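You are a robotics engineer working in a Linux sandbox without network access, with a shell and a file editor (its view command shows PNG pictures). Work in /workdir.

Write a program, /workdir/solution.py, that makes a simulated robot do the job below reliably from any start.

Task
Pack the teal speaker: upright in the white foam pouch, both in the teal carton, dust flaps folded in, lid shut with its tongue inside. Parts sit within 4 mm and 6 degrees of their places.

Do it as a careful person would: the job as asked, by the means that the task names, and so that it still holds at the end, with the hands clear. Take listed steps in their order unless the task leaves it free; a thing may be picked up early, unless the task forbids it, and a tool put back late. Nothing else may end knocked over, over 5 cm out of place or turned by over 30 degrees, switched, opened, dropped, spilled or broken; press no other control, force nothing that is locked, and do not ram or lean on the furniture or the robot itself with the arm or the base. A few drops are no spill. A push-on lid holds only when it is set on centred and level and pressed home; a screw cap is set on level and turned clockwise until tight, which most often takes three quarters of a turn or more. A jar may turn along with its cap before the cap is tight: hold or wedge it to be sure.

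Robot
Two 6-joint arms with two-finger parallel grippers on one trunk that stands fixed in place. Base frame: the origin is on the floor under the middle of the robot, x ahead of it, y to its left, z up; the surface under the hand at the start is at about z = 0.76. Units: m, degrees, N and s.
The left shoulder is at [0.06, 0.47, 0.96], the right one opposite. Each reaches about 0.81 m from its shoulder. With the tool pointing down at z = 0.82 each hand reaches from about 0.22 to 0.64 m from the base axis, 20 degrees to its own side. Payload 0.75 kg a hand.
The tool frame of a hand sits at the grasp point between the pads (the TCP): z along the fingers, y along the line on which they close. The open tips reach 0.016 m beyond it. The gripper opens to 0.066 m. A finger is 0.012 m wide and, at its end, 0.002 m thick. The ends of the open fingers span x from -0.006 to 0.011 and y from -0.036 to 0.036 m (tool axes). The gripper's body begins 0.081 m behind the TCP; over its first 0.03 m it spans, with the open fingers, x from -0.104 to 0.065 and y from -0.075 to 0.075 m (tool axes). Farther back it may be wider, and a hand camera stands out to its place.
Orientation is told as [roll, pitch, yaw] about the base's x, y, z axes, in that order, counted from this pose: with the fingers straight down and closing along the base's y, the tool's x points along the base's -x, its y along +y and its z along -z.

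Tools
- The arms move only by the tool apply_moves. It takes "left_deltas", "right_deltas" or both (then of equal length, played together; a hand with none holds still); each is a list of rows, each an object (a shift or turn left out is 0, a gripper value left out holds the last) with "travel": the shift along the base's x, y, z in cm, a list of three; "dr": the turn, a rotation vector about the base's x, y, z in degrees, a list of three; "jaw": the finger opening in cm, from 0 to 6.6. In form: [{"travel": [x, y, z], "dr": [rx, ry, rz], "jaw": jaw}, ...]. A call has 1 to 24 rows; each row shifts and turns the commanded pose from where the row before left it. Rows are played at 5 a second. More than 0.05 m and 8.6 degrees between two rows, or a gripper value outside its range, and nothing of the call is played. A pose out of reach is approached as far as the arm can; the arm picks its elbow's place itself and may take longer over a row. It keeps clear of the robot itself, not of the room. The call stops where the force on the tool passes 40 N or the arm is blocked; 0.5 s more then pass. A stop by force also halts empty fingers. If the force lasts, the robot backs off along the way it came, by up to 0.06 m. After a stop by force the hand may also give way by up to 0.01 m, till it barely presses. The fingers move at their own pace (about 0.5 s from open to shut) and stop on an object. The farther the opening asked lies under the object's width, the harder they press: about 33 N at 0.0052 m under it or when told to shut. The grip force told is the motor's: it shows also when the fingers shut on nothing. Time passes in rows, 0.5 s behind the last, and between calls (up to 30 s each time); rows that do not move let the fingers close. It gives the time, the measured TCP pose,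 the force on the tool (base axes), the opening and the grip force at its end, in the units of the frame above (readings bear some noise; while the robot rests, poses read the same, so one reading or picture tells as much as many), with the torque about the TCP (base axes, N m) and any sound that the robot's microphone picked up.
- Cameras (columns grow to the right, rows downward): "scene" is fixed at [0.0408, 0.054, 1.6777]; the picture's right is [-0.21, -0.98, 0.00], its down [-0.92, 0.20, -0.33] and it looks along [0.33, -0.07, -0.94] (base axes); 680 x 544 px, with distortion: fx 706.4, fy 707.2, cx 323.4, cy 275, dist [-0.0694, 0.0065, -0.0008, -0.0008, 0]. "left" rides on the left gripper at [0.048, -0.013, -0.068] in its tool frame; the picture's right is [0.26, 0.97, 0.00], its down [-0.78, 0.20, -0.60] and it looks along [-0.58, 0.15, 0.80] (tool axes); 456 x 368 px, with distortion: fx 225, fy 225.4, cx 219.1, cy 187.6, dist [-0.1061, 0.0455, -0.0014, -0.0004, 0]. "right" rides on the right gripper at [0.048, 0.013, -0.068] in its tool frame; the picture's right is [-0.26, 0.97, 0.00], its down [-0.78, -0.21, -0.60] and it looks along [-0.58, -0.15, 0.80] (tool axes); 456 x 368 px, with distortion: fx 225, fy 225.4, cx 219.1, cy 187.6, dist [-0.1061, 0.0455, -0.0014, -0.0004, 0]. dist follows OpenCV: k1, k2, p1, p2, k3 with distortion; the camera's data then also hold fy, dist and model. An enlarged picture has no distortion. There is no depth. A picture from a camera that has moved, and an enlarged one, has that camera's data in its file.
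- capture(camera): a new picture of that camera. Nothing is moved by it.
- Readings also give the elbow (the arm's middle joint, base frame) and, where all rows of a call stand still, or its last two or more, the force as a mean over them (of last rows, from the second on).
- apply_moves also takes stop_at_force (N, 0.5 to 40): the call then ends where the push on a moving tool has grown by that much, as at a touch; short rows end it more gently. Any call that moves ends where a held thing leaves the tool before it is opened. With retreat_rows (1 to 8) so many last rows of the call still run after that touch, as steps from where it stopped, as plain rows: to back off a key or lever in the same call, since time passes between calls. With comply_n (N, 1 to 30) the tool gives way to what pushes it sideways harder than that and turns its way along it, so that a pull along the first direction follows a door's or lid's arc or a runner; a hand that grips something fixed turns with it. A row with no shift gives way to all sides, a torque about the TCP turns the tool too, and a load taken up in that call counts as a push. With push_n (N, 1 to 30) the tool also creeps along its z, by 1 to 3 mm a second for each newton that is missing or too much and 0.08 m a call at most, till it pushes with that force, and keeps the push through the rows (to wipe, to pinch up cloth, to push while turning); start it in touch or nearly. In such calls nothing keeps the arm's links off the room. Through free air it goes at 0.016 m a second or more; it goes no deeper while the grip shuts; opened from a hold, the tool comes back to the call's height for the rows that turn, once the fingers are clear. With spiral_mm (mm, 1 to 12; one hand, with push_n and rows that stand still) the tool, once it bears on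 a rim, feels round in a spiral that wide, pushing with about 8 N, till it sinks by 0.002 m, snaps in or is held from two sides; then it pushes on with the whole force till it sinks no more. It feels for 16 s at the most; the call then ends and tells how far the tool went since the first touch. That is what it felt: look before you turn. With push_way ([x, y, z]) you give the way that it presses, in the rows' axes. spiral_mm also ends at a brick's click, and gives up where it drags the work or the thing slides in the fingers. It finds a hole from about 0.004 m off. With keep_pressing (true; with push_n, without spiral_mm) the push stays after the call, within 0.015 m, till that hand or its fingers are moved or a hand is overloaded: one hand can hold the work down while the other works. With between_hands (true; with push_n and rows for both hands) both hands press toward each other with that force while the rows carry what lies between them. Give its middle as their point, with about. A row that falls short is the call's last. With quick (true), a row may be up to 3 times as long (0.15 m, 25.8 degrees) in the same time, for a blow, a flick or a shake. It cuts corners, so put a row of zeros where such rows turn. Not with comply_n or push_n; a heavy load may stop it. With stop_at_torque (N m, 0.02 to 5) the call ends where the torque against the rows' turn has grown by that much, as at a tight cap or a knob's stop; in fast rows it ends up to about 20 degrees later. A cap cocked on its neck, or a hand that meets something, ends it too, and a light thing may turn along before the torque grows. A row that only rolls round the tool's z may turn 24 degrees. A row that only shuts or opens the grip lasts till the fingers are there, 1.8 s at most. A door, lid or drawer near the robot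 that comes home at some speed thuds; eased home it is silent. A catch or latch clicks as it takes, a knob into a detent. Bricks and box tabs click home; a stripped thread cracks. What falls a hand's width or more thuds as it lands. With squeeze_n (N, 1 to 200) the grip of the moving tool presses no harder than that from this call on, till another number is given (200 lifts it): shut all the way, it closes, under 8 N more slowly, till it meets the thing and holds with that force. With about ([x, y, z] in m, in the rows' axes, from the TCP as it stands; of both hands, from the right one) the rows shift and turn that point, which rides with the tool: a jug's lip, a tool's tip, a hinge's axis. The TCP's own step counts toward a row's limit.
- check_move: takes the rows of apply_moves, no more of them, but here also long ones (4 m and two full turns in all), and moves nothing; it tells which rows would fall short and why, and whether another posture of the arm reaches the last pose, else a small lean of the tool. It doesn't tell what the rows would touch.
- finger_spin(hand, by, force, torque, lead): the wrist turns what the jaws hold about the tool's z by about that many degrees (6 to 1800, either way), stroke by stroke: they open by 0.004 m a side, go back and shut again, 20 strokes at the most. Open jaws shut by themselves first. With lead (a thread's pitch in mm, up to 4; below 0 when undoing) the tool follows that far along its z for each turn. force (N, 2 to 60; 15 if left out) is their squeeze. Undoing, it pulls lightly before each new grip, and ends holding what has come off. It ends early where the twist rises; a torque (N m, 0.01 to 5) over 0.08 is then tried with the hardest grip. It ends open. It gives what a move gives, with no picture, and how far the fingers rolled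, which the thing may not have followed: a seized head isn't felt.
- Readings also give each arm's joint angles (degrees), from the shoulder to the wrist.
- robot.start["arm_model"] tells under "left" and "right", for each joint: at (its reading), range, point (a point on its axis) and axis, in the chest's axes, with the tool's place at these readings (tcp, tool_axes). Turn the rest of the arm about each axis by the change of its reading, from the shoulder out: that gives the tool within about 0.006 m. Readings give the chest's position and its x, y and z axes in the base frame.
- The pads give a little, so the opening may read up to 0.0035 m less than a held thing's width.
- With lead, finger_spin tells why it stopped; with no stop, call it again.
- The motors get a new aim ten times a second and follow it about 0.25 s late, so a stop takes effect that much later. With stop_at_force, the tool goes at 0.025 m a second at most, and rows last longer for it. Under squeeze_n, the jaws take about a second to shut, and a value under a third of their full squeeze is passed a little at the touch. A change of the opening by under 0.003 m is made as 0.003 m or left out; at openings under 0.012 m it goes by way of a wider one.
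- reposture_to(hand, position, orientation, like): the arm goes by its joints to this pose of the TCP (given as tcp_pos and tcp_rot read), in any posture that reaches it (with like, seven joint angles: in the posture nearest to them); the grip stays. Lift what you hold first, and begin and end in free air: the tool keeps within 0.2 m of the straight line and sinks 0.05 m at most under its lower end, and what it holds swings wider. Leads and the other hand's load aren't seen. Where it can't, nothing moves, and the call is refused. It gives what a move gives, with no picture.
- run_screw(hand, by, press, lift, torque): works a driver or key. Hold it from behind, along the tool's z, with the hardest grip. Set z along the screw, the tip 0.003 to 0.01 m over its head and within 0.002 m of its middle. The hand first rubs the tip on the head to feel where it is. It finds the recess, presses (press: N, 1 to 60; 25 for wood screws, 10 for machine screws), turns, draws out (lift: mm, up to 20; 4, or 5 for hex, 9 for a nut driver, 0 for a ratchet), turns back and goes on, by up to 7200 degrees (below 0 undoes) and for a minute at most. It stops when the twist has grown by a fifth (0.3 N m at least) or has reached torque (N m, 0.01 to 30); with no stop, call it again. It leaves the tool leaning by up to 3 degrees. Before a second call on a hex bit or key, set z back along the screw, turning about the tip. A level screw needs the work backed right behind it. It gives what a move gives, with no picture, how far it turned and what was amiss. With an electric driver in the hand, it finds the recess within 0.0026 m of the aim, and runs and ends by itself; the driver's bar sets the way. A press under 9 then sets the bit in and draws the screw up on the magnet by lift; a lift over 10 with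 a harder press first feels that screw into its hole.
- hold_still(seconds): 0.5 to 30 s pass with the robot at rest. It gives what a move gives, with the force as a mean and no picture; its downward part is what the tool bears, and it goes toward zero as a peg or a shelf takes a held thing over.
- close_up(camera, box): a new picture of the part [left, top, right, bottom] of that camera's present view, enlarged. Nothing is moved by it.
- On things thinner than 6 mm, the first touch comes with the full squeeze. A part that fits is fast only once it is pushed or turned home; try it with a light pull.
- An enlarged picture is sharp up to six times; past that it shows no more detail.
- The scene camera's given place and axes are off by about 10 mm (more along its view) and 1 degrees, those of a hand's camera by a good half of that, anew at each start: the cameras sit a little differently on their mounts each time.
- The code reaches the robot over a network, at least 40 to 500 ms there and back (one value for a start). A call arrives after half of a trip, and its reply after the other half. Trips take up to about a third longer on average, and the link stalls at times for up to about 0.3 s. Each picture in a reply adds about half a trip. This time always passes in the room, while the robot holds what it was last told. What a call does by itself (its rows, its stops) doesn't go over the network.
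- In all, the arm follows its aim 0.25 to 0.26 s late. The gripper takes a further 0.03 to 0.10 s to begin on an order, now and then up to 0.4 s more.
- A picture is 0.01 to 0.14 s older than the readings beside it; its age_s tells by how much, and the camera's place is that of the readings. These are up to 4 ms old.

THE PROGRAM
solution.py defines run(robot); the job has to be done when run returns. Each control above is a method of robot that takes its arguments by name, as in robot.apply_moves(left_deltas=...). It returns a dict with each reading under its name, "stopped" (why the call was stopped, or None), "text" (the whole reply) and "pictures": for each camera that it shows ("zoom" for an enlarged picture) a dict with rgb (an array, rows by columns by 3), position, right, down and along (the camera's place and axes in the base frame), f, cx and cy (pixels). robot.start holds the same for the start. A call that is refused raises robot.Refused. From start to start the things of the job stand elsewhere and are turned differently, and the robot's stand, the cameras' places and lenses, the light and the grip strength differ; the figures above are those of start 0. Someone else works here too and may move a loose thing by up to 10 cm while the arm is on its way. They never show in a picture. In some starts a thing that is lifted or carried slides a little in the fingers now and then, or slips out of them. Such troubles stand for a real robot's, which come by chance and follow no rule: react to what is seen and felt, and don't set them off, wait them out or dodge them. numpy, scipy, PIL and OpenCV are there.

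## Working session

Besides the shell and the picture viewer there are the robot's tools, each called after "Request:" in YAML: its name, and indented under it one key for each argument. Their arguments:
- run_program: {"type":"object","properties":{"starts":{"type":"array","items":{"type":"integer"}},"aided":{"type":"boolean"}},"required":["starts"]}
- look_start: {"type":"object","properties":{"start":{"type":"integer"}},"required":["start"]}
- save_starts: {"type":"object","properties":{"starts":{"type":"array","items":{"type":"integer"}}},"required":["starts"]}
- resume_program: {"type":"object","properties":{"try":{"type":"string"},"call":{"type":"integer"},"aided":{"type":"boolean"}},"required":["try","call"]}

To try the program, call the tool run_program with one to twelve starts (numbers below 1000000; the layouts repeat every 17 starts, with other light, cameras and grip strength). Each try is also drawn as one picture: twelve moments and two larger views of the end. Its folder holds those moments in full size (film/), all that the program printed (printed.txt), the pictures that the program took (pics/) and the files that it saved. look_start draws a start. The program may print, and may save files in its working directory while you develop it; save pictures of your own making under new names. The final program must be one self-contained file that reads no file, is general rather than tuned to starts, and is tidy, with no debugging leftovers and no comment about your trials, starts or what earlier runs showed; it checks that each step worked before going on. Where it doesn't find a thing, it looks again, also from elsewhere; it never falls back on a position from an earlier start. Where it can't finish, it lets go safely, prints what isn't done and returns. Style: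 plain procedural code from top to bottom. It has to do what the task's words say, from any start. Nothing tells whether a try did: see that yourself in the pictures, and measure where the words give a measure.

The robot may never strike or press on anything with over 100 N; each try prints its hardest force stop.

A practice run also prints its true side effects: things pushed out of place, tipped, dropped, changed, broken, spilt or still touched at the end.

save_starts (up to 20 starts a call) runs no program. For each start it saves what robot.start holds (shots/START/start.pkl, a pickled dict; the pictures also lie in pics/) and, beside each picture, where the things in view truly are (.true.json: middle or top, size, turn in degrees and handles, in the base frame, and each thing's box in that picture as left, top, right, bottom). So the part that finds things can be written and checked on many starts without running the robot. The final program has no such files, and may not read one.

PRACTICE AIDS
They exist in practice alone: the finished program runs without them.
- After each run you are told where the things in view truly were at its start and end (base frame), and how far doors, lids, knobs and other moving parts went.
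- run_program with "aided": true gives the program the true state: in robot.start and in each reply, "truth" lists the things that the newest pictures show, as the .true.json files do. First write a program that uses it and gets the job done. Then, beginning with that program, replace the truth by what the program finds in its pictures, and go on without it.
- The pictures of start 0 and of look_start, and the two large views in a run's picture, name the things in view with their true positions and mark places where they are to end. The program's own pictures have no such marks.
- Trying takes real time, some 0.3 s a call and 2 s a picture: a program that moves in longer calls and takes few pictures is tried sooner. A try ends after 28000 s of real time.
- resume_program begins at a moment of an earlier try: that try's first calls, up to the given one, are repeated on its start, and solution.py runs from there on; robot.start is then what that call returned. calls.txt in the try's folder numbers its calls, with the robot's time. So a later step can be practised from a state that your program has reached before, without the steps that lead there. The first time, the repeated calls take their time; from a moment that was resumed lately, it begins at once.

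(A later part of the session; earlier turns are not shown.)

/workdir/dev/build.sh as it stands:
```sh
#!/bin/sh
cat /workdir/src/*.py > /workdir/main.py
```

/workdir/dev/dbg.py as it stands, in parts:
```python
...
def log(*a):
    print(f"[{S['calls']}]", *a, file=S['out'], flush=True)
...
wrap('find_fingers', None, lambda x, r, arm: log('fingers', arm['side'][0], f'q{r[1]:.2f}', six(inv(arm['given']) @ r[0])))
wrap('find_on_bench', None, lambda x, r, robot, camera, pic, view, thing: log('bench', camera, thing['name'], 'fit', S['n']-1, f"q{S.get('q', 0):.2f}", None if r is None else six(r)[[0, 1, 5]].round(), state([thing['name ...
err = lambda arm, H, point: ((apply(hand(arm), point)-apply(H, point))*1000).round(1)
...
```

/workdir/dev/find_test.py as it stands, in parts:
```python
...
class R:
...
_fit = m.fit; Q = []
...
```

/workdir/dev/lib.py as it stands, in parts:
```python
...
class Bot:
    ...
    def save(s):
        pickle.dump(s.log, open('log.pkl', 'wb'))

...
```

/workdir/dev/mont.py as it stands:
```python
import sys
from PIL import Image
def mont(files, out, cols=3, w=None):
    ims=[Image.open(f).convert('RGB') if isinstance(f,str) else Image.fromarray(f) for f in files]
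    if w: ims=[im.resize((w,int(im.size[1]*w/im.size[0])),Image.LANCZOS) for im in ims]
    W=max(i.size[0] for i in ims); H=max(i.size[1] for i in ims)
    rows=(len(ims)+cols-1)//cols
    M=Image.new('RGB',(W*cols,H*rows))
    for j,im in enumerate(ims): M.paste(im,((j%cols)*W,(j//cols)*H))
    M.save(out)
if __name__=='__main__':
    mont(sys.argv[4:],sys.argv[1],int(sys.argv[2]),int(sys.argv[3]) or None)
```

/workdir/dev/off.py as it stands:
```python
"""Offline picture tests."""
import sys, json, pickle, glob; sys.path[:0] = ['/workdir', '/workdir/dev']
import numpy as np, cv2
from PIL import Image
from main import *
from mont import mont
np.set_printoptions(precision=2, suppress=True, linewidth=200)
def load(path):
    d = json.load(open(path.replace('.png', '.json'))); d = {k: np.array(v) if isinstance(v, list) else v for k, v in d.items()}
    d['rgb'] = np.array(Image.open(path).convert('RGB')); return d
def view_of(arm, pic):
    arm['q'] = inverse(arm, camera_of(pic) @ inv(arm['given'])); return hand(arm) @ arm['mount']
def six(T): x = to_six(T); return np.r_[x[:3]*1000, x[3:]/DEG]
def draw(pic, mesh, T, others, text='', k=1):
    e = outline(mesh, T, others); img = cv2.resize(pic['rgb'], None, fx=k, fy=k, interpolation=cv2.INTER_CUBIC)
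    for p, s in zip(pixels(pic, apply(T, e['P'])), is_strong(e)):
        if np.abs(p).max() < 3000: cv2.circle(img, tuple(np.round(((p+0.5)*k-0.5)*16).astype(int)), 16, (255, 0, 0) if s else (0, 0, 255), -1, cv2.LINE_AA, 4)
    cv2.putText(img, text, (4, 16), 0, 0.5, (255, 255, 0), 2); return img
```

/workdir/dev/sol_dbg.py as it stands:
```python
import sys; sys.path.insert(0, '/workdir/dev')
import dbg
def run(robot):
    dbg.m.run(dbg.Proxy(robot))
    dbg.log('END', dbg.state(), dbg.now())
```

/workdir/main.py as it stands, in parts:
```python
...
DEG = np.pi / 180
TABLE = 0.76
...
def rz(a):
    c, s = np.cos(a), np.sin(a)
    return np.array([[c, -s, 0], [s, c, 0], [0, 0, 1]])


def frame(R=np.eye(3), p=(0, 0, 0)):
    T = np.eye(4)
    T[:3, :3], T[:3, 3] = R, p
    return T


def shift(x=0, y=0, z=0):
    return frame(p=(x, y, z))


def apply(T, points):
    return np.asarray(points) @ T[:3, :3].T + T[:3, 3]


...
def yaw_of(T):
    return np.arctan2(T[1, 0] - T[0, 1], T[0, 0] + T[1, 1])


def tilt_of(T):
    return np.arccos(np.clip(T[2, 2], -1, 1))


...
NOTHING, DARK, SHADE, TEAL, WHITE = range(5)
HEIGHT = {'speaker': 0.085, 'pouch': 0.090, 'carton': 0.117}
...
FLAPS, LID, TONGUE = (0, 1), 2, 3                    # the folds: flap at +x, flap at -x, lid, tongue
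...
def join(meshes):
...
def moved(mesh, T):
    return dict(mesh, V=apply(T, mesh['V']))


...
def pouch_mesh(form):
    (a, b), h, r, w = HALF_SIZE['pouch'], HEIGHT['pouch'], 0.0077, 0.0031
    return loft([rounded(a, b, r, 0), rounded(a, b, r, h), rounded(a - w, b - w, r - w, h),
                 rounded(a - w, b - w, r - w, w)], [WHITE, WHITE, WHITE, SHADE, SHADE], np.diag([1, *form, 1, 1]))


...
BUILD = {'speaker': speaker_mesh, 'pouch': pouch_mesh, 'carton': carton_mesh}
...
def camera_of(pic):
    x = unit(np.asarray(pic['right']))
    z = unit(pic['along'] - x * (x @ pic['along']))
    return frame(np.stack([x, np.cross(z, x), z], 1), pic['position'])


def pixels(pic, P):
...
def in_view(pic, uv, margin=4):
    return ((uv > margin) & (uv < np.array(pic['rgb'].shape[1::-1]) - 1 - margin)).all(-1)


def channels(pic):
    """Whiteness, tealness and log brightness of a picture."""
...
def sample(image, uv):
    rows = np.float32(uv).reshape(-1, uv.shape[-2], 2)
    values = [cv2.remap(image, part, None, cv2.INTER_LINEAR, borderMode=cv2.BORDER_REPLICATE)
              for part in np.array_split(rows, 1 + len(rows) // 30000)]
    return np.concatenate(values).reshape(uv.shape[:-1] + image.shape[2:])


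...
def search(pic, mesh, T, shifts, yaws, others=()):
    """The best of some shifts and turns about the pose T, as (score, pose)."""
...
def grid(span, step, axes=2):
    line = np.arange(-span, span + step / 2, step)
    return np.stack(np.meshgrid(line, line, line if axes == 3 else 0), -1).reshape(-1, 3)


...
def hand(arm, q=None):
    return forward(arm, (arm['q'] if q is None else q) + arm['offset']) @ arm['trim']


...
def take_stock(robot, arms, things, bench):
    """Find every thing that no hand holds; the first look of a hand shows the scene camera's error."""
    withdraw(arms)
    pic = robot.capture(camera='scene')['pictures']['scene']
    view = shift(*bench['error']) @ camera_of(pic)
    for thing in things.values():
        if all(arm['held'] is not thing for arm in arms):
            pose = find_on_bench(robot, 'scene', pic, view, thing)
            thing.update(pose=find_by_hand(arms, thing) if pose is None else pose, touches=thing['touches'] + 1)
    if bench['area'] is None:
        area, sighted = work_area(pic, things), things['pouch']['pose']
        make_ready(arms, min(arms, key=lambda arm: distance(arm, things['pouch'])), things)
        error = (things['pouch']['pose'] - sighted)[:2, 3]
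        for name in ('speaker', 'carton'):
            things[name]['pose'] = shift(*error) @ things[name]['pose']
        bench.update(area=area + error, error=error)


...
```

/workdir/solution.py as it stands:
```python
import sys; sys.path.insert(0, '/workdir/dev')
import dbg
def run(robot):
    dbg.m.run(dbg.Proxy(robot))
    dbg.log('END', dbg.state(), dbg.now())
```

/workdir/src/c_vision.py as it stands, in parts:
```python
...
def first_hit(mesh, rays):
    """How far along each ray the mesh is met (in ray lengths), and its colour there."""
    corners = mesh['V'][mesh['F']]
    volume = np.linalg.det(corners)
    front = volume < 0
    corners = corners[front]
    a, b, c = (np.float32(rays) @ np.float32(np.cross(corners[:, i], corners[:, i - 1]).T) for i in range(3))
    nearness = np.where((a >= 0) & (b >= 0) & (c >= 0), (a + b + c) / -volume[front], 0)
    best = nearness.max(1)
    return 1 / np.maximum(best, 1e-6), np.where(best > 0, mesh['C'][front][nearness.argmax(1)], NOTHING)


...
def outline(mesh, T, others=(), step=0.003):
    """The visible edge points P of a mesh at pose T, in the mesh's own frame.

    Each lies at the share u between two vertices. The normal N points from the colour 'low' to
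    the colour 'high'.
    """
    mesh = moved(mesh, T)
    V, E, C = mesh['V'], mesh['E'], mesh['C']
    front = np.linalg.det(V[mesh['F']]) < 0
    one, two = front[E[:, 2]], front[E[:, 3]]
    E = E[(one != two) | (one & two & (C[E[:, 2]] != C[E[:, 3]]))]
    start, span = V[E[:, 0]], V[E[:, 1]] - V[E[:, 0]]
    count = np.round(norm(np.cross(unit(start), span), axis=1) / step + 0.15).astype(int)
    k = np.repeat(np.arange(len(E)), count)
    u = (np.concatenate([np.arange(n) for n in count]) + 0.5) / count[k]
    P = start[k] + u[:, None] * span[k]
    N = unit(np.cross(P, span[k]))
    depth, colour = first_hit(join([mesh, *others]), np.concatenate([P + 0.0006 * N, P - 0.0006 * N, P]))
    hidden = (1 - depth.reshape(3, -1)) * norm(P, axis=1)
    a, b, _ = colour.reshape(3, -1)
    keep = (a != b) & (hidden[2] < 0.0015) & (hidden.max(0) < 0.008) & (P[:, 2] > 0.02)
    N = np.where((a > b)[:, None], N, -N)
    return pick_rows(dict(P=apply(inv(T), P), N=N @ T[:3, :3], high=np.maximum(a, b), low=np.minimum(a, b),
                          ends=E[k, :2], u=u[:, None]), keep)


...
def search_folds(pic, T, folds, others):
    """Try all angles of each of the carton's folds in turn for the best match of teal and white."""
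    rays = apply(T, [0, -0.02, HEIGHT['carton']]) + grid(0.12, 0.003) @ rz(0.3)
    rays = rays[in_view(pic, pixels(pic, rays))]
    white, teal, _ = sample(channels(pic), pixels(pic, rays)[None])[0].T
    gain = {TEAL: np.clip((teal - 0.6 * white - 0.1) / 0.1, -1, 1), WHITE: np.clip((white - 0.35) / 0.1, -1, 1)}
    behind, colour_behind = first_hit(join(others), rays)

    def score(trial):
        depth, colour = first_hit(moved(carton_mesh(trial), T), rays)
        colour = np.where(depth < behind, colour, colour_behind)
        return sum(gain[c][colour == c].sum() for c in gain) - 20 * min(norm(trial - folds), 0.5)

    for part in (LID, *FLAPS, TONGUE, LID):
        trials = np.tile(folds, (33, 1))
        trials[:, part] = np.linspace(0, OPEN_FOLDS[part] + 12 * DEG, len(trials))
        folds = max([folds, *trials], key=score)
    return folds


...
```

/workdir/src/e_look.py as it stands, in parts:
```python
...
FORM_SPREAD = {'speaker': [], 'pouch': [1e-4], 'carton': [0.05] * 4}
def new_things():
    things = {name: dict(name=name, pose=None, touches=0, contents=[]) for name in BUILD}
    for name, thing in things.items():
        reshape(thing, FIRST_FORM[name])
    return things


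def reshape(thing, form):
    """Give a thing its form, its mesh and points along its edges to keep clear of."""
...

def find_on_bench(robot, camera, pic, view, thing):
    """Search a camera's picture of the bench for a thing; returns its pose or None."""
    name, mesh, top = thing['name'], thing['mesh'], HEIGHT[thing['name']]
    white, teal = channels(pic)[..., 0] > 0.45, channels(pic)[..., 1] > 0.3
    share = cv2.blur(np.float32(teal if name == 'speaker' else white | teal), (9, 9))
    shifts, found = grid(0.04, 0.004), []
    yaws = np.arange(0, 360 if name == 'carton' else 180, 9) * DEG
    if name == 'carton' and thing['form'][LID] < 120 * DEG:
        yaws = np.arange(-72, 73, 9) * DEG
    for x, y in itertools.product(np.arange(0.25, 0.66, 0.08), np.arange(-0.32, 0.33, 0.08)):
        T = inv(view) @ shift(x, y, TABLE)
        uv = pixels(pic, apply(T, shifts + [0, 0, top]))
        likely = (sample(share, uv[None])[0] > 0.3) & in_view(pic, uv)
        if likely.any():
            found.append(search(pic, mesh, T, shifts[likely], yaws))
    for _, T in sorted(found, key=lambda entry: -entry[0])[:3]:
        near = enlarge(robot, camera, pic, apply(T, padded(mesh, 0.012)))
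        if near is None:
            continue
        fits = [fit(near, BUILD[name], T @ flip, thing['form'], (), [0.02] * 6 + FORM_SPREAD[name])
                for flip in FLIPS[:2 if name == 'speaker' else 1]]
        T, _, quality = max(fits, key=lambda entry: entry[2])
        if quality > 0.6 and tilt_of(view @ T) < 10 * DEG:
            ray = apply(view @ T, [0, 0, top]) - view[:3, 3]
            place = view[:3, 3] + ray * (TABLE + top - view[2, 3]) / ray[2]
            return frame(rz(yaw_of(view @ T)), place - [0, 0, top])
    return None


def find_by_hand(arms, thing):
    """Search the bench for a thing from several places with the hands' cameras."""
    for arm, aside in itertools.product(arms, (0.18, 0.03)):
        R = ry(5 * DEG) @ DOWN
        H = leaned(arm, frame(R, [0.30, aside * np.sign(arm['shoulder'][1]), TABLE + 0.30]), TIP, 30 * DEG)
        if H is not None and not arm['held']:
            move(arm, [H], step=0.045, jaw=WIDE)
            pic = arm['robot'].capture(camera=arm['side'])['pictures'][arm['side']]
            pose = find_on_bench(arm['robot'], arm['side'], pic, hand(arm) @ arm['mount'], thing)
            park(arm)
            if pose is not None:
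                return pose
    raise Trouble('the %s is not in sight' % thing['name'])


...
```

View /tmp/a.png

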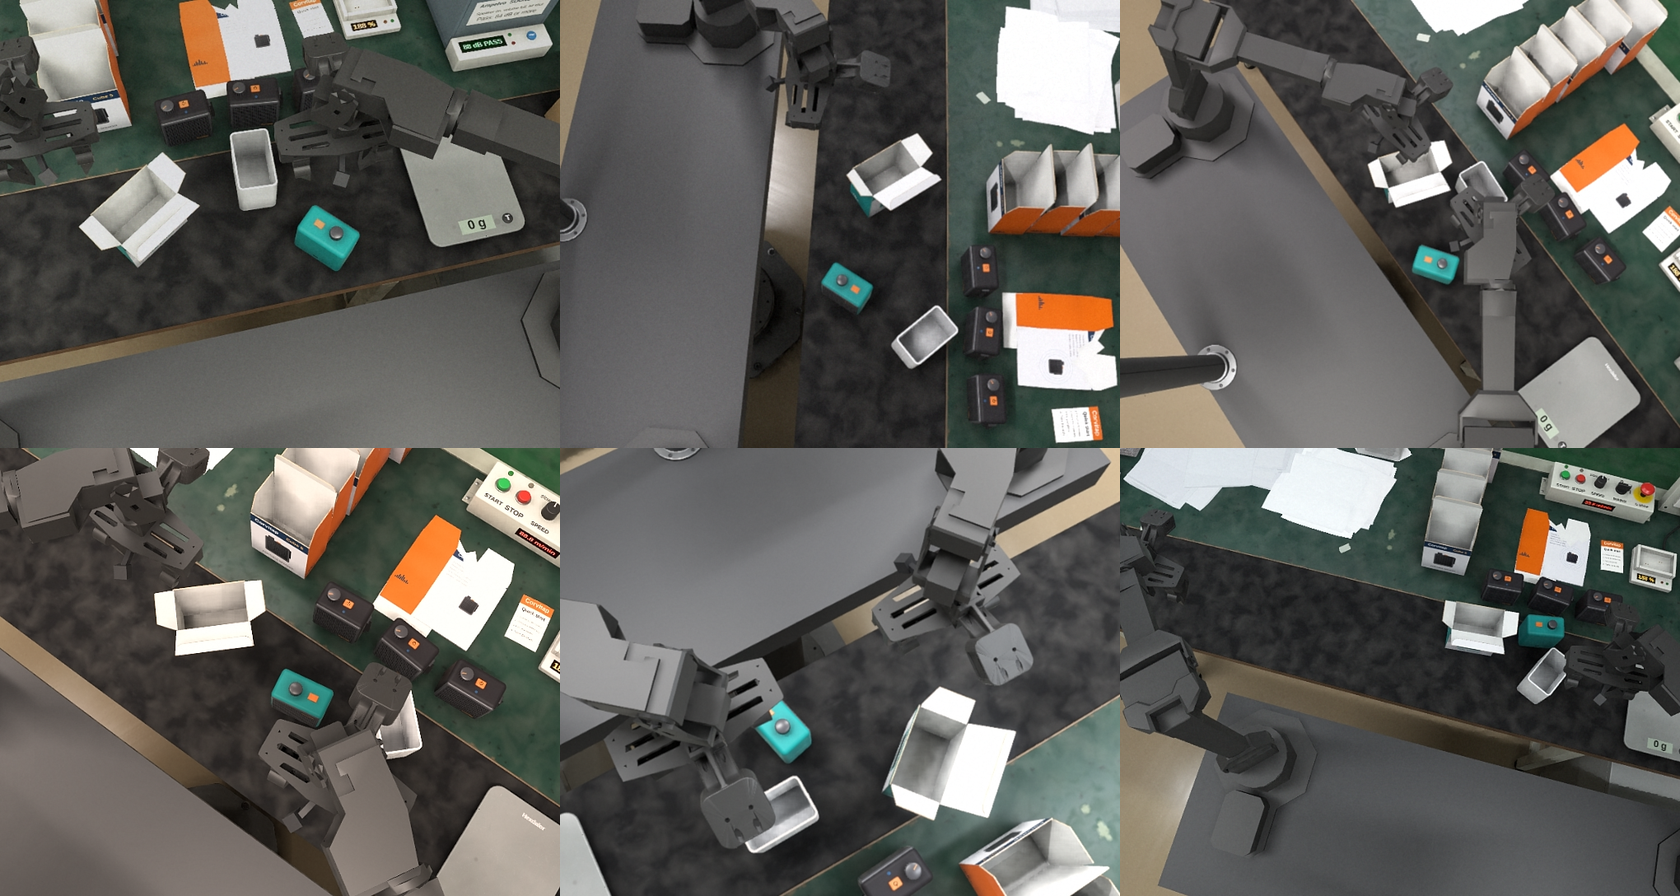

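```bash
cd /workdir && cat > /tmp/t.py <<'EOF'
import sys; sys.path[:0] = ['/workdir', '/workdir/dev']
src = open('/workdir/dev/find_test.py').read().split("for s in range(17)")[0]; exec(src)
ims = []
def fit(pic, build, T, form, *a, **k):
    r = _fit(pic, build, T, form, *a, **k); ims.append(draw(pic, build(form), T, (), 'start')); ims.append(draw(pic, build(r[1]), r[0], (), f'q{r[2]:.2f}')); return r
m.fit = fit
for s, n in ((0, 'pouch'), (6, 'carton'), (15, 'pouch'), (5, 'speaker'), (10, 'speaker')):
    r = R(); r.pic = pickle.load(open(f'/workdir/shots/{s}/start.pkl', 'rb'))['pictures']['scene']; things = new_things(); k = len(ims)
    m.find_on_bench(r, 'scene', r.pic, camera_of(r.pic), things[n]); del ims[k+6:]
fs = []
for i, im in enumerate(ims): Image.fromarray(im).save(f'/tmp/f{i:02d}.png'); fs.append(f'/tmp/f{i:02d}.png')
import os; os.system('python3 /workdir/dev/mont.py /tmp/a.png 6 280 ' + ' '.join(fs))
EOF
python3 /tmp/t.py
```

```text
(no output)
```

View /tmp/a.png

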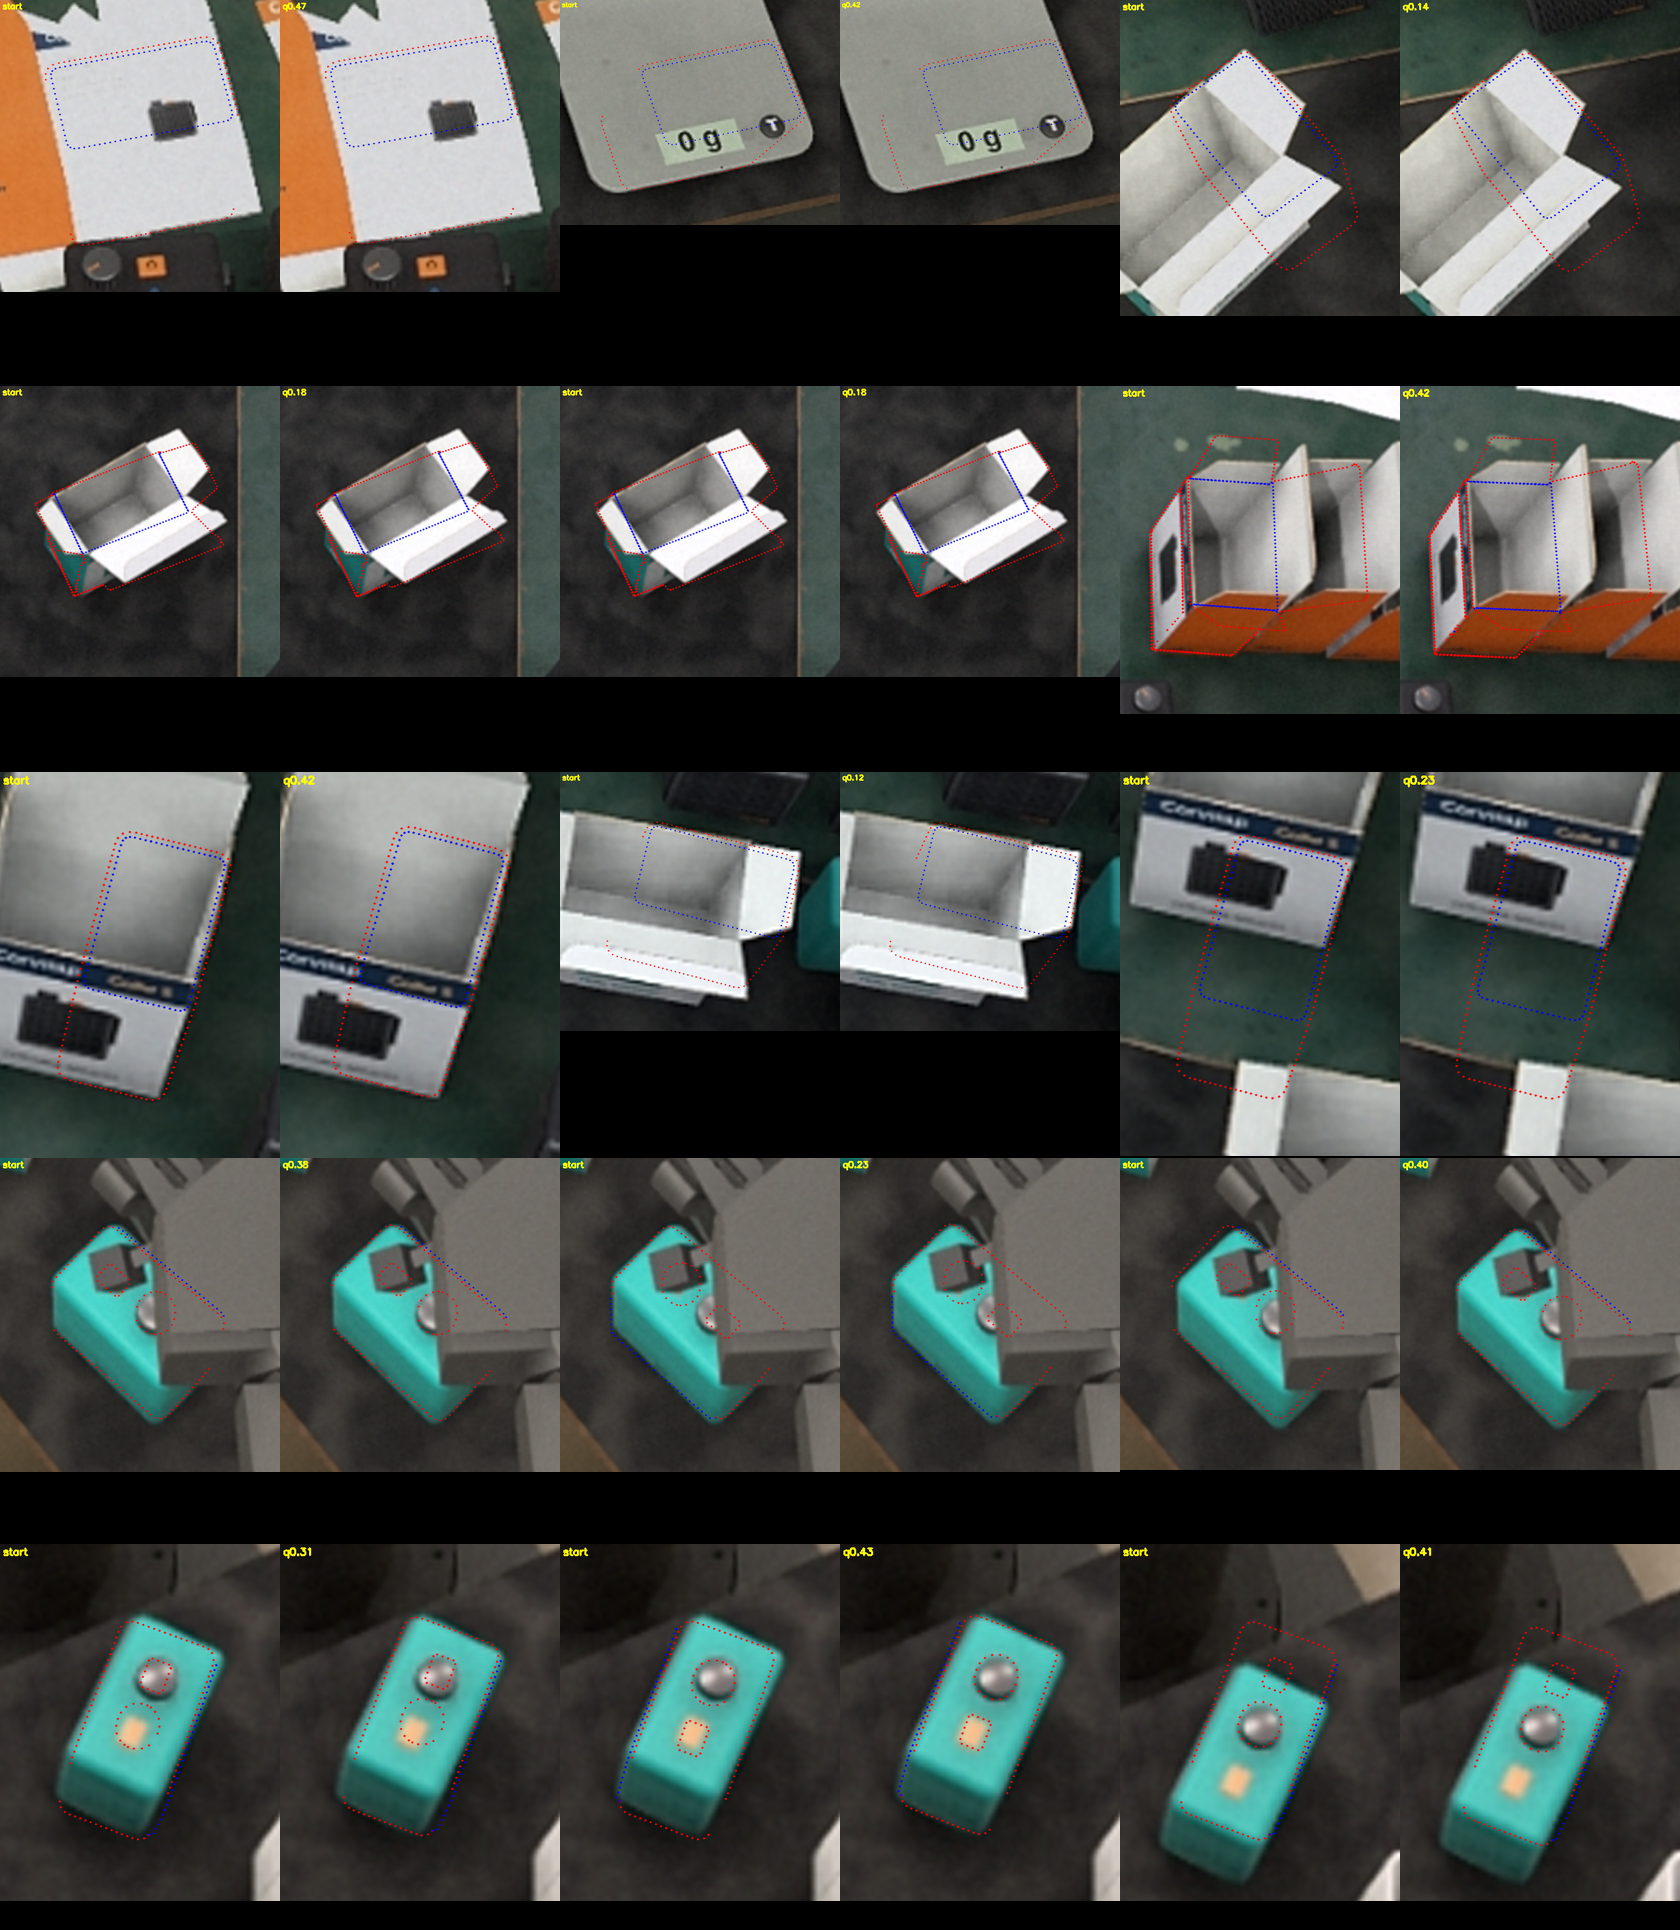

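Request:
save_starts:
  starts: [17,18,19,20,21,22,23,24,25,26,27,28,29,30,31,32,33]

```text
shots/17: start.pkl, pics/000_scene.true.json, pics/000_right.true.json, pics/000_left.true.json
shots/18: start.pkl, pics/000_scene.true.json, pics/000_right.true.json, pics/000_left.true.json
shots/19: start.pkl, pics/000_scene.true.json, pics/000_right.true.json, pics/000_left.true.json
shots/20: start.pkl, pics/000_scene.true.json, pics/000_right.true.json, pics/000_left.true.json
shots/21: start.pkl, pics/000_scene.true.json, pics/000_right.true.json, pics/000_left.true.json
shots/22: start.pkl, pics/000_scene.true.json, pics/000_right.true.json, pics/000_left.true.json
shots/23: start.pkl, pics/000_scene.true.json, pics/000_right.true.json, pics/000_left.true.json
shots/24: start.pkl, pics/000_scene.true.json, pics/000_right.true.json, pics/000_left.true.json
shots/25: start.pkl, pics/000_scene.true.json, pics/000_right.true.json, pics/000_left.true.json
shots/26: start.pkl, pics/000_scene.true.json, pics/000_right.true.json, pics/000_left.true.json
shots/27: start.pkl, pics/000_scene.true.json, pics/000_right.true.json, pics/000_left.true.json
shots/28: start.pkl, pics/000_scene.true.json, pics/000_right.true.json, pics/000_left.true.json
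shots/29: start.pkl, pics/000_scene.true.json, pics/000_right.true.json, pics/000_left.true.json
shots/30: start.pkl, pics/000_scene.true.json, pics/000_right.true.json, pics/000_left.true.json
shots/31: start.pkl, pics/000_scene.true.json, pics/000_right.true.json, pics/000_left.true.json
shots/32: start.pkl, pics/000_scene.true.json, pics/000_right.true.json, pics/000_left.true.json
shots/33: start.pkl, pics/000_scene.true.json, pics/000_right.true.json, pics/000_left.true.json
```

```bash
cd /workdir && python3 - <<'EOF'
s = open('src/e_look.py').read()
a = s.index("def find_on_bench("); b = s.index("def find_by_hand(")
s = s[:a] + '''def find_on_bench(pic, view, thing):
    """Search a picture of the bench for a thing; returns its pose or None."""
    name, mesh, top = thing['name'], thing['mesh'], HEIGHT[thing['name']]
    white, teal = channels(pic)[..., 0] > 0.3, channels(pic)[..., 1] > 0.3
    share = cv2.blur(np.float32(teal if name == 'speaker' else white | teal), (25, 25))
    shifts, found = grid(0.04, 0.004), []
    yaws = np.arange(0, 180 if name == 'pouch' else 360, 6) * DEG
    if name == 'carton' and thing['form'][LID] < 120 * DEG:
        yaws = np.arange(-72, 73, 6) * DEG
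    for x, y in itertools.product(np.arange(0.25, 0.66, 0.08), np.arange(-0.32, 0.33, 0.08)):
        T = inv(view) @ shift(x, y, TABLE)
        uv = pixels(pic, apply(T, shifts + [0, 0, top]))
        likely = (sample(share, uv[None])[0] > 0.3) & in_view(pic, uv)
        if likely.any():
            found.append(search(pic, mesh, T, shifts[likely], yaws))
    fits = [fit(pic, BUILD[name], T, thing['form'], (), [0.03] * 5 + [0.2] + FORM_SPREAD[name])
            for _, T in sorted(found, key=lambda entry: -entry[0])[:8]]
    T, _, quality = max(fits, key=lambda entry: entry[2], default=(None, None, 0))
    if quality < 0.7 or tilt_of(view @ T) > 10 * DEG:
        return None
    ray = apply(view @ T, [0, 0, top]) - view[:3, 3]
    place = view[:3, 3] + ray * (TABLE + top - view[2, 3]) / ray[2]
    return frame(rz(yaw_of(view @ T)), place - [0, 0, top])


''' + s[b:]
s = s.replace("find_on_bench(arm['robot'], arm['side'], pic, hand(arm)", "find_on_bench(pic, hand(arm)")
open('src/e_look.py','w').write(s)
s = open('src/z_run.py').read()
s = s.replace("find_on_bench(robot, 'scene', pic, view, thing)", "find_on_bench(pic, view, thing)")
open('src/z_run.py','w').write(s)
s = open('dev/dbg.py').read()
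s = s.replace("lambda x, r, robot, camera, pic, view, thing: log('bench', camera,", "lambda x, r, pic, view, thing: log('bench',")
open('dev/dbg.py','w').write(s)
EOF
sh dev/build.sh
cat > dev/find_test.py <<'EOF'
import sys, json, pickle, time; sys.path[:0] = ['/workdir', '/workdir/dev']
from off import *
N = {'teal carton': 'carton', 'white foam pouch': 'pouch', 'teal speaker': 'speaker'}
import main as m
_fit = m.fit; Q = []
def fit(*a, **k):
    r = _fit(*a, **k); Q.append(r); return r
m.fit = fit
for s in range(int(sys.argv[1]), int(sys.argv[2])):
    pic = pickle.load(open(f'/workdir/shots/{s}/start.pkl', 'rb'))['pictures']['scene']; things = new_things(); o = ''; t0 = time.time()
    for t in json.load(open(f'/workdir/shots/{s}/pics/000_scene.true.json'))['things']:
        if t['name'] in N:
            Q.clear(); P = m.find_on_bench(pic, camera_of(pic), things[N[t['name']]])
            near = [norm((camera_of(pic) @ T)[:2, 3]-t['centre'][:2]) < 0.06 for T, f, q in Q]
            o += f" | {N[t['name']][:3]} {max([r[2] for r, k in zip(Q, near) if k], default=0):.2f}/{max([r[2] for r, k in zip(Q, near) if not k], default=0):.2f} " + ('NONE' if P is None else f"{(yaw_of(P)/DEG-t['yaw']+180) % 360-180:.0f}")
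    print(s, o, f'{time.time()-t0:.1f}s')
EOF
sleep 20; ls shots | wc -l; (python3 dev/find_test.py 0 17 > /tmp/o1 &  python3 dev/find_test.py 17 34 > /tmp/o2; wait); cat /tmp/o1 /tmp/o2
```

```text
34
0  | car 1.00/0.48 0 | pou 1.00/0.58 0 | spe 1.00/0.00 0 20.7s
1  | car 0.99/0.50 1 | pou 1.00/0.48 1 | spe 1.00/0.15 2 19.8s
2  | car 0.94/0.62 -0 | pou 1.00/0.84 -0 | spe 0.76/0.00 -1 14.1s
3  | car 0.98/0.44 -1 | pou 1.00/0.70 -0 | spe 1.00/0.33 0 21.6s
4  | car 0.96/0.62 1 | pou 1.00/0.84 0 | spe 0.99/0.00 -0 14.5s
5  | car 0.97/0.47 -0 | pou 0.67/0.50 NONE | spe 0.62/0.25 NONE 25.1s
6  | car 0.98/0.50 1 | pou 1.00/0.54 0 | spe 0.99/0.19 1 13.9s
7  | car 0.89/0.49 -1 | pou 0.62/0.59 NONE | spe 1.00/0.00 -0 20.2s
8  | car 1.00/0.55 0 | pou 0.00/0.66 NONE | spe 0.95/0.00 1 19.1s
9  | car 0.89/0.66 -0 | pou 0.62/0.55 NONE | spe 0.65/0.00 NONE 14.8s
10  | car 0.93/0.36 1 | pou 1.00/0.65 180 | spe 1.00/0.00 0 17.2s
11  | car 0.90/0.48 -1 | pou 1.00/0.93 -1 | spe 0.89/0.00 -0 14.9s
12  | car 1.00/0.43 -1 | pou 0.85/0.44 180 | spe 0.69/0.00 NONE 17.1s
13  | car 0.93/0.37 -1 | pou 1.00/0.68 -0 | spe 0.95/0.16 -1 13.6s
14  | car 0.88/0.55 -1 | pou 0.99/0.71 180 | spe 1.00/0.00 -1 15.7s
15  | car 0.97/0.59 0 | pou 0.82/0.51 1 | spe 1.00/0.00 0 12.4s
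16  | car 0.99/0.45 1 | pou 1.00/0.57 -179 | spe 1.00/0.24 1 16.9s
17  | car 1.00/0.45 0 | pou 0.84/0.73 0 | spe 1.00/0.00 1 24.4s
18  | car 1.00/0.40 0 | pou 1.00/0.61 -1 | spe 1.00/0.00 0 15.1s
19  | car 0.96/0.60 0 | pou 1.00/0.85 0 | spe 1.00/0.00 -0 13.9s
20  | car 0.89/0.45 -0 | pou 0.88/0.96 -71 | spe 0.53/0.32 NONE 22.3s
21  | car 0.97/0.36 1 | pou 1.00/0.61 0 | spe 0.75/0.00 0 16.8s
22  | car 0.97/0.59 -0 | pou 1.00/0.79 180 | spe 0.96/0.00 0 16.2s
23  | car 0.91/0.48 1 | pou 1.00/0.56 1 | spe 1.00/0.00 1 13.5s
24  | car 0.92/0.59 -0 | pou 0.91/0.58 -0 | spe 1.00/0.15 -0 17.8s
25  | car 0.84/0.52 -2 | pou 1.00/0.54 179 | spe 0.99/0.00 -1 15.3s
26  | car 0.80/0.42 0 | pou 1.00/0.61 1 | spe 0.96/0.00 0 14.3s
27  | car 0.97/0.36 0 | pou 1.00/0.71 179 | spe 0.99/0.28 -1 20.5s
28  | car 0.89/0.56 -1 | pou 1.00/0.94 -1 | spe 0.71/0.00 0 15.4s
29  | car 1.00/0.46 -1 | pou 1.00/0.52 180 | spe 0.90/0.17 -0 15.2s
30  | car 0.98/0.34 -0 | pou 1.00/0.58 0 | spe 0.93/0.00 -0 11.4s
31  | car 0.94/0.45 -0 | pou 0.87/0.80 180 | spe 0.99/0.00 -0 15.8s
32  | car 0.94/0.39 -0 | pou 1.00/0.71 1 | spe 1.00/0.00 -0 15.5s
33  | car 0.97/0.38 0 | pou 1.00/0.51 -179 | spe 0.70/0.00 NONE 13.3s
```

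```bash
cd /workdir && cat > /tmp/t.py <<'EOF'
import sys; sys.path[:0] = ['/workdir', '/workdir/dev']
src = open('/workdir/dev/find_test.py').read().split("for s in range(")[0]; exec(src)
fs = []
for s in (2, 4, 11, 19, 20, 28, 31, 22):
    pic = pickle.load(open(f'/workdir/shots/{s}/start.pkl', 'rb'))['pictures']['scene']; things = new_things(); Q.clear()
    t = [t for t in json.load(open(f'/workdir/shots/{s}/pics/000_scene.true.json'))['things'] if t['name'] == 'white foam pouch'][0]
    m.find_on_bench(pic, camera_of(pic), things['pouch'])
    T, f, q = max([r for r in Q if norm((camera_of(pic) @ r[0])[:2, 3]-t['centre'][:2]) > 0.06], key=lambda r: r[2])
    print(s, q, six(camera_of(pic) @ T).round())
    u, v = (pixels(pic, apply(T, [0, 0, 0.045]))*3).astype(int)
    im = draw(pic, pouch_mesh(f), T, (), '', 3)[max(v-220, 0):v+220, max(u-220, 0):u+220]
    Image.fromarray(im).save(f'/tmp/f{s}.png'); fs.append(f'/tmp/f{s}.png')
import os; os.system('python3 /workdir/dev/mont.py /tmp/a.png 4 380 ' + ' '.join(fs))
EOF
python3 /tmp/t.py
```

```text
2 0.8375 [621.  75. 799.  -1.   1.  91.]
4 0.8431372549019608 [490.  81. 761.  -0.   0.  41.]
11 0.9333333333333333 [617. 154. 761.  -0.   0.  91.]
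19 0.8472222222222222 [640.  21. 708.   0.  -1.   1.]
20 0.9615384615384616 [ 219. -328.  761.   -0.    0.   52.]
28 0.9411764705882353 [623. 144. 761.   0.   0.  91.]
31 0.796875 [ 350. -359.  762.   -0.    0.   90.]
22 0.7916666666666666 [ 326. -352.  768.    0.    0.   90.]
```

View /tmp/a.png

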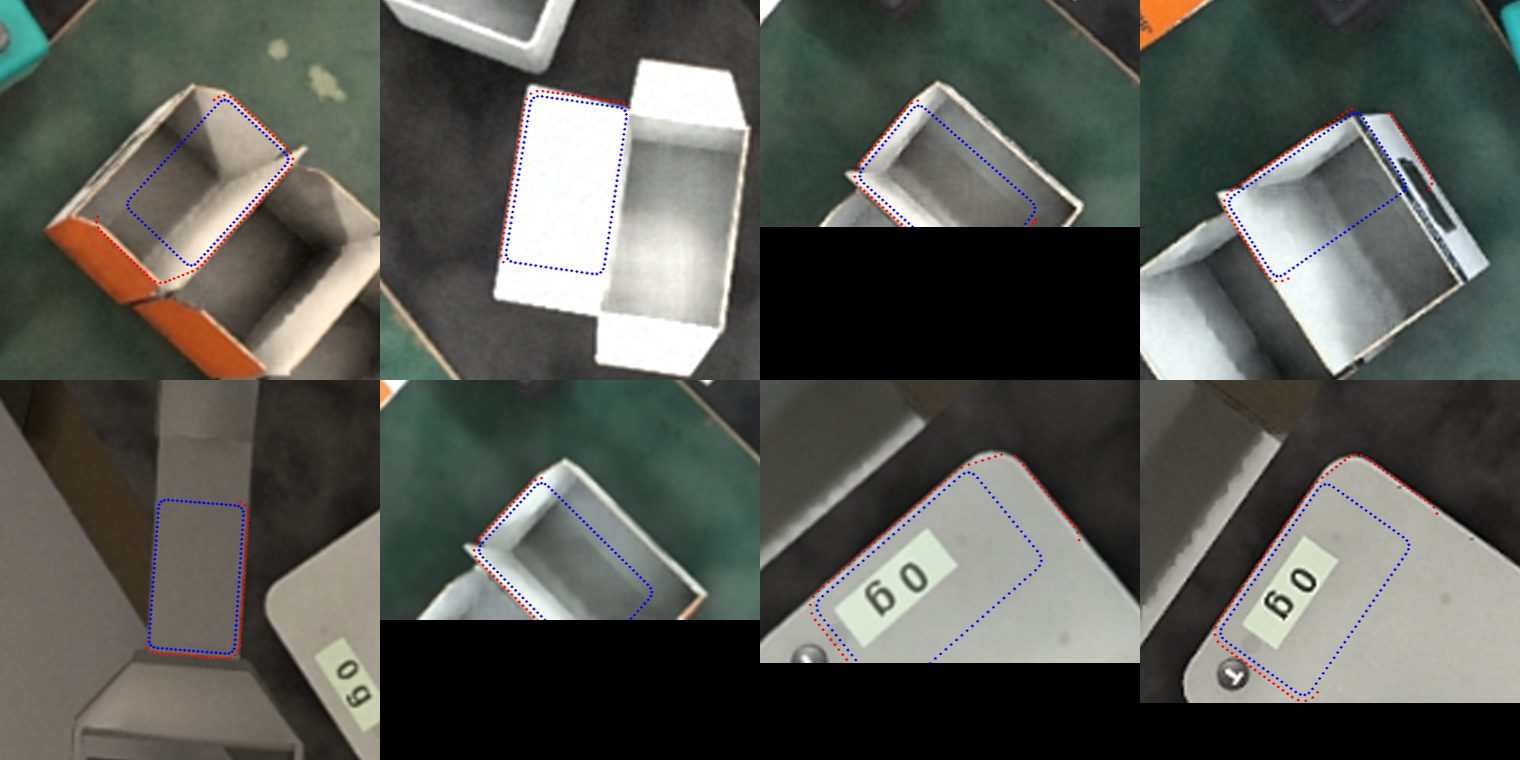

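```bash
cd /workdir && python3 - <<'EOF'
s = open('src/c_vision.py').read()
s = s.replace('''    """How far along each ray the mesh is met (in ray lengths), and its colour there."""''', '''    """How far along each ray the mesh is met (in ray lengths), its colour there and the triangle."""''')
s = s.replace('''    best = nearness.max(1)
    return 1 / np.maximum(best, 1e-6), np.where(best > 0, mesh['C'][front][nearness.argmax(1)], NOTHING)''',
'''    best, face = nearness.max(1), np.flatnonzero(front)[nearness.argmax(1)]
    return 1 / np.maximum(best, 1e-6), np.where(best > 0, mesh['C'][face], NOTHING), face''')
s = s.replace('''    depth, colour = first_hit(join([mesh, *others]), np.concatenate([P + 0.0006 * N, P - 0.0006 * N, P]))
    hidden = (1 - depth.reshape(3, -1)) * norm(P, axis=1)
    a, b, _ = colour.reshape(3, -1)
    keep = (a != b) & (hidden[2] < 0.0015) & (hidden.max(0) < 0.008) & (P[:, 2] > 0.02)''',
'''    rays = np.concatenate([P + 0.0006 * N, P - 0.0006 * N, P])
    depth, (a, b, _), face = (column.reshape(3, -1) for column in first_hit(join([mesh, *others]), rays))
    hidden = (1 - depth) * norm(P, axis=1)
    keep = (a != b) & (hidden[2] < 0.003) & ((hidden < 0.008) | (face < len(C))).all(0) & (P[:, 2] > 0.02)''')
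s = s.replace("behind, colour_behind = first_hit(", "behind, colour_behind, _ = first_hit(").replace("depth, colour = first_hit(moved(carton", "depth, colour, _ = first_hit(moved(carton")
open('src/c_vision.py','w').write(s)
s = open('src/e_look.py').read()
s = s.replace("else 360, 6) * DEG", "else 360, 9) * DEG").replace("np.arange(-72, 73, 6)", "np.arange(-72, 73, 9)").replace("-entry[0])[:8]]", "-entry[0])[:6]]")
open('src/e_look.py','w').write(s)
EOF
sh dev/build.sh; export OMP_NUM_THREADS=1; (python3 dev/find_test.py 0 17 > /tmp/o1 &  python3 dev/find_test.py 17 34 > /tmp/o2; wait); cat /tmp/o1 /tmp/o2
```

```text
0  | car 0.96/0.53 0 | pou 1.00/0.57 -180 | spe 1.00/0.00 0 8.9s
1  | car 0.98/0.50 1 | pou 1.00/0.52 1 | spe 1.00/0.14 2 8.9s
2  | car 0.95/0.57 -0 | pou 1.00/0.60 -0 | spe 0.77/0.00 -0 8.9s
3  | car 1.00/0.41 -1 | pou 1.00/0.58 -0 | spe 1.00/0.26 0 11.8s
4  | car 0.93/0.66 1 | pou 1.00/0.73 0 | spe 0.95/0.00 -0 8.3s
5  | car 0.97/0.48 -0 | pou 0.73/0.50 180 | spe 0.59/0.28 NONE 12.8s
6  | car 0.99/0.52 1 | pou 1.00/0.46 1 | spe 0.88/0.22 2 8.2s
7  | car 0.90/0.49 -0 | pou 0.61/0.48 NONE | spe 1.00/0.00 -0 12.1s
8  | car 1.00/0.52 0 | pou 0.46/0.66 NONE | spe 0.92/0.00 1 10.1s
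9  | car 0.78/0.65 -0 | pou 0.75/0.60 -0 | spe 0.67/0.00 NONE 8.7s
10  | car 0.95/0.39 1 | pou 1.00/0.63 180 | spe 1.00/0.00 0 9.9s
11  | car 0.89/0.44 -1 | pou 0.99/0.66 -1 | spe 0.87/0.00 0 8.4s
12  | car 1.00/0.47 -1 | pou 0.86/0.41 180 | spe 0.69/0.00 NONE 10.4s
13  | car 0.97/0.43 -1 | pou 1.00/0.51 -0 | spe 0.94/0.15 -1 8.6s
14  | car 0.87/0.57 -1 | pou 0.95/0.58 180 | spe 0.99/0.00 -1 10.6s
15  | car 0.96/0.57 0 | pou 0.87/0.51 1 | spe 1.00/0.00 0 7.7s
16  | car 0.99/0.41 1 | pou 0.99/0.48 -179 | spe 1.00/0.23 0 10.3s
17  | car 1.00/0.45 0 | pou 0.86/0.51 -180 | spe 1.00/0.00 1 12.2s
18  | car 1.00/0.40 0 | pou 1.00/0.45 -1 | spe 0.99/0.00 0 8.4s
19  | car 0.98/0.62 0 | pou 0.97/0.68 0 | spe 0.99/0.00 -0 7.9s
20  | car 0.91/0.44 -0 | pou 0.88/0.59 -0 | spe 0.54/0.24 NONE 13.2s
21  | car 0.99/0.42 1 | pou 0.60/0.60 NONE | spe 0.74/0.00 0 10.1s
22  | car 0.99/0.69 -0 | pou 1.00/0.53 180 | spe 0.97/0.00 0 10.3s
23  | car 0.89/0.39 1 | pou 1.00/0.57 1 | spe 0.99/0.00 1 8.3s
24  | car 0.92/0.60 -0 | pou 0.89/0.63 -0 | spe 1.00/0.15 -0 10.1s
25  | car 0.85/0.52 -2 | pou 1.00/0.52 179 | spe 0.99/0.00 -1 8.8s
26  | car 0.71/0.63 1 | pou 1.00/0.71 1 | spe 0.91/0.00 0 7.1s
27  | car 0.96/0.48 -0 | pou 1.00/0.64 179 | spe 0.99/0.25 -1 11.3s
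28  | car 0.88/0.57 -1 | pou 1.00/0.54 -1 | spe 0.72/0.00 1 8.9s
29  | car 1.00/0.31 -1 | pou 1.00/0.46 180 | spe 0.89/0.14 -1 8.6s
30  | car 0.94/0.37 -0 | pou 1.00/0.51 0 | spe 0.91/0.00 -1 7.0s
31  | car 0.93/0.46 -0 | pou 0.82/0.61 180 | spe 0.94/0.00 -0 10.1s
32  | car 0.50/0.41 NONE | pou 0.99/0.66 1 | spe 1.00/0.00 -0 9.2s
33  | car 0.94/0.43 -0 | pou 0.98/0.50 -179 | spe 0.70/0.00 -0 9.5s
```

```bash
cd /workdir && sed -i 's/else 360, 9) \* DEG/else 360, 6) * DEG/; s/np.arange(-72, 73, 9)/np.arange(-72, 73, 6)/; s/-entry\[0\])\[:6\]\]/-entry[0])[:8]]/; s/if quality < 0.7 or tilt_of/if quality < 0.74 or tilt_of/' src/e_look.py && sh dev/build.sh
python3 dev/mock.py 3 2>&1 | tail -3
```

```text
3 t=259 calls=166 ['speaker falls 22 into pouch', 'pouch falls -3 into None', 'pouch falls 40 into carton', 'carton falls -3 into None'] spe [-1.4, 0.6, 4.0, -0.1] pou [-1.0, 1.0, 4.0, 179.7] folds [ 0.  0.  0. 88.]
```

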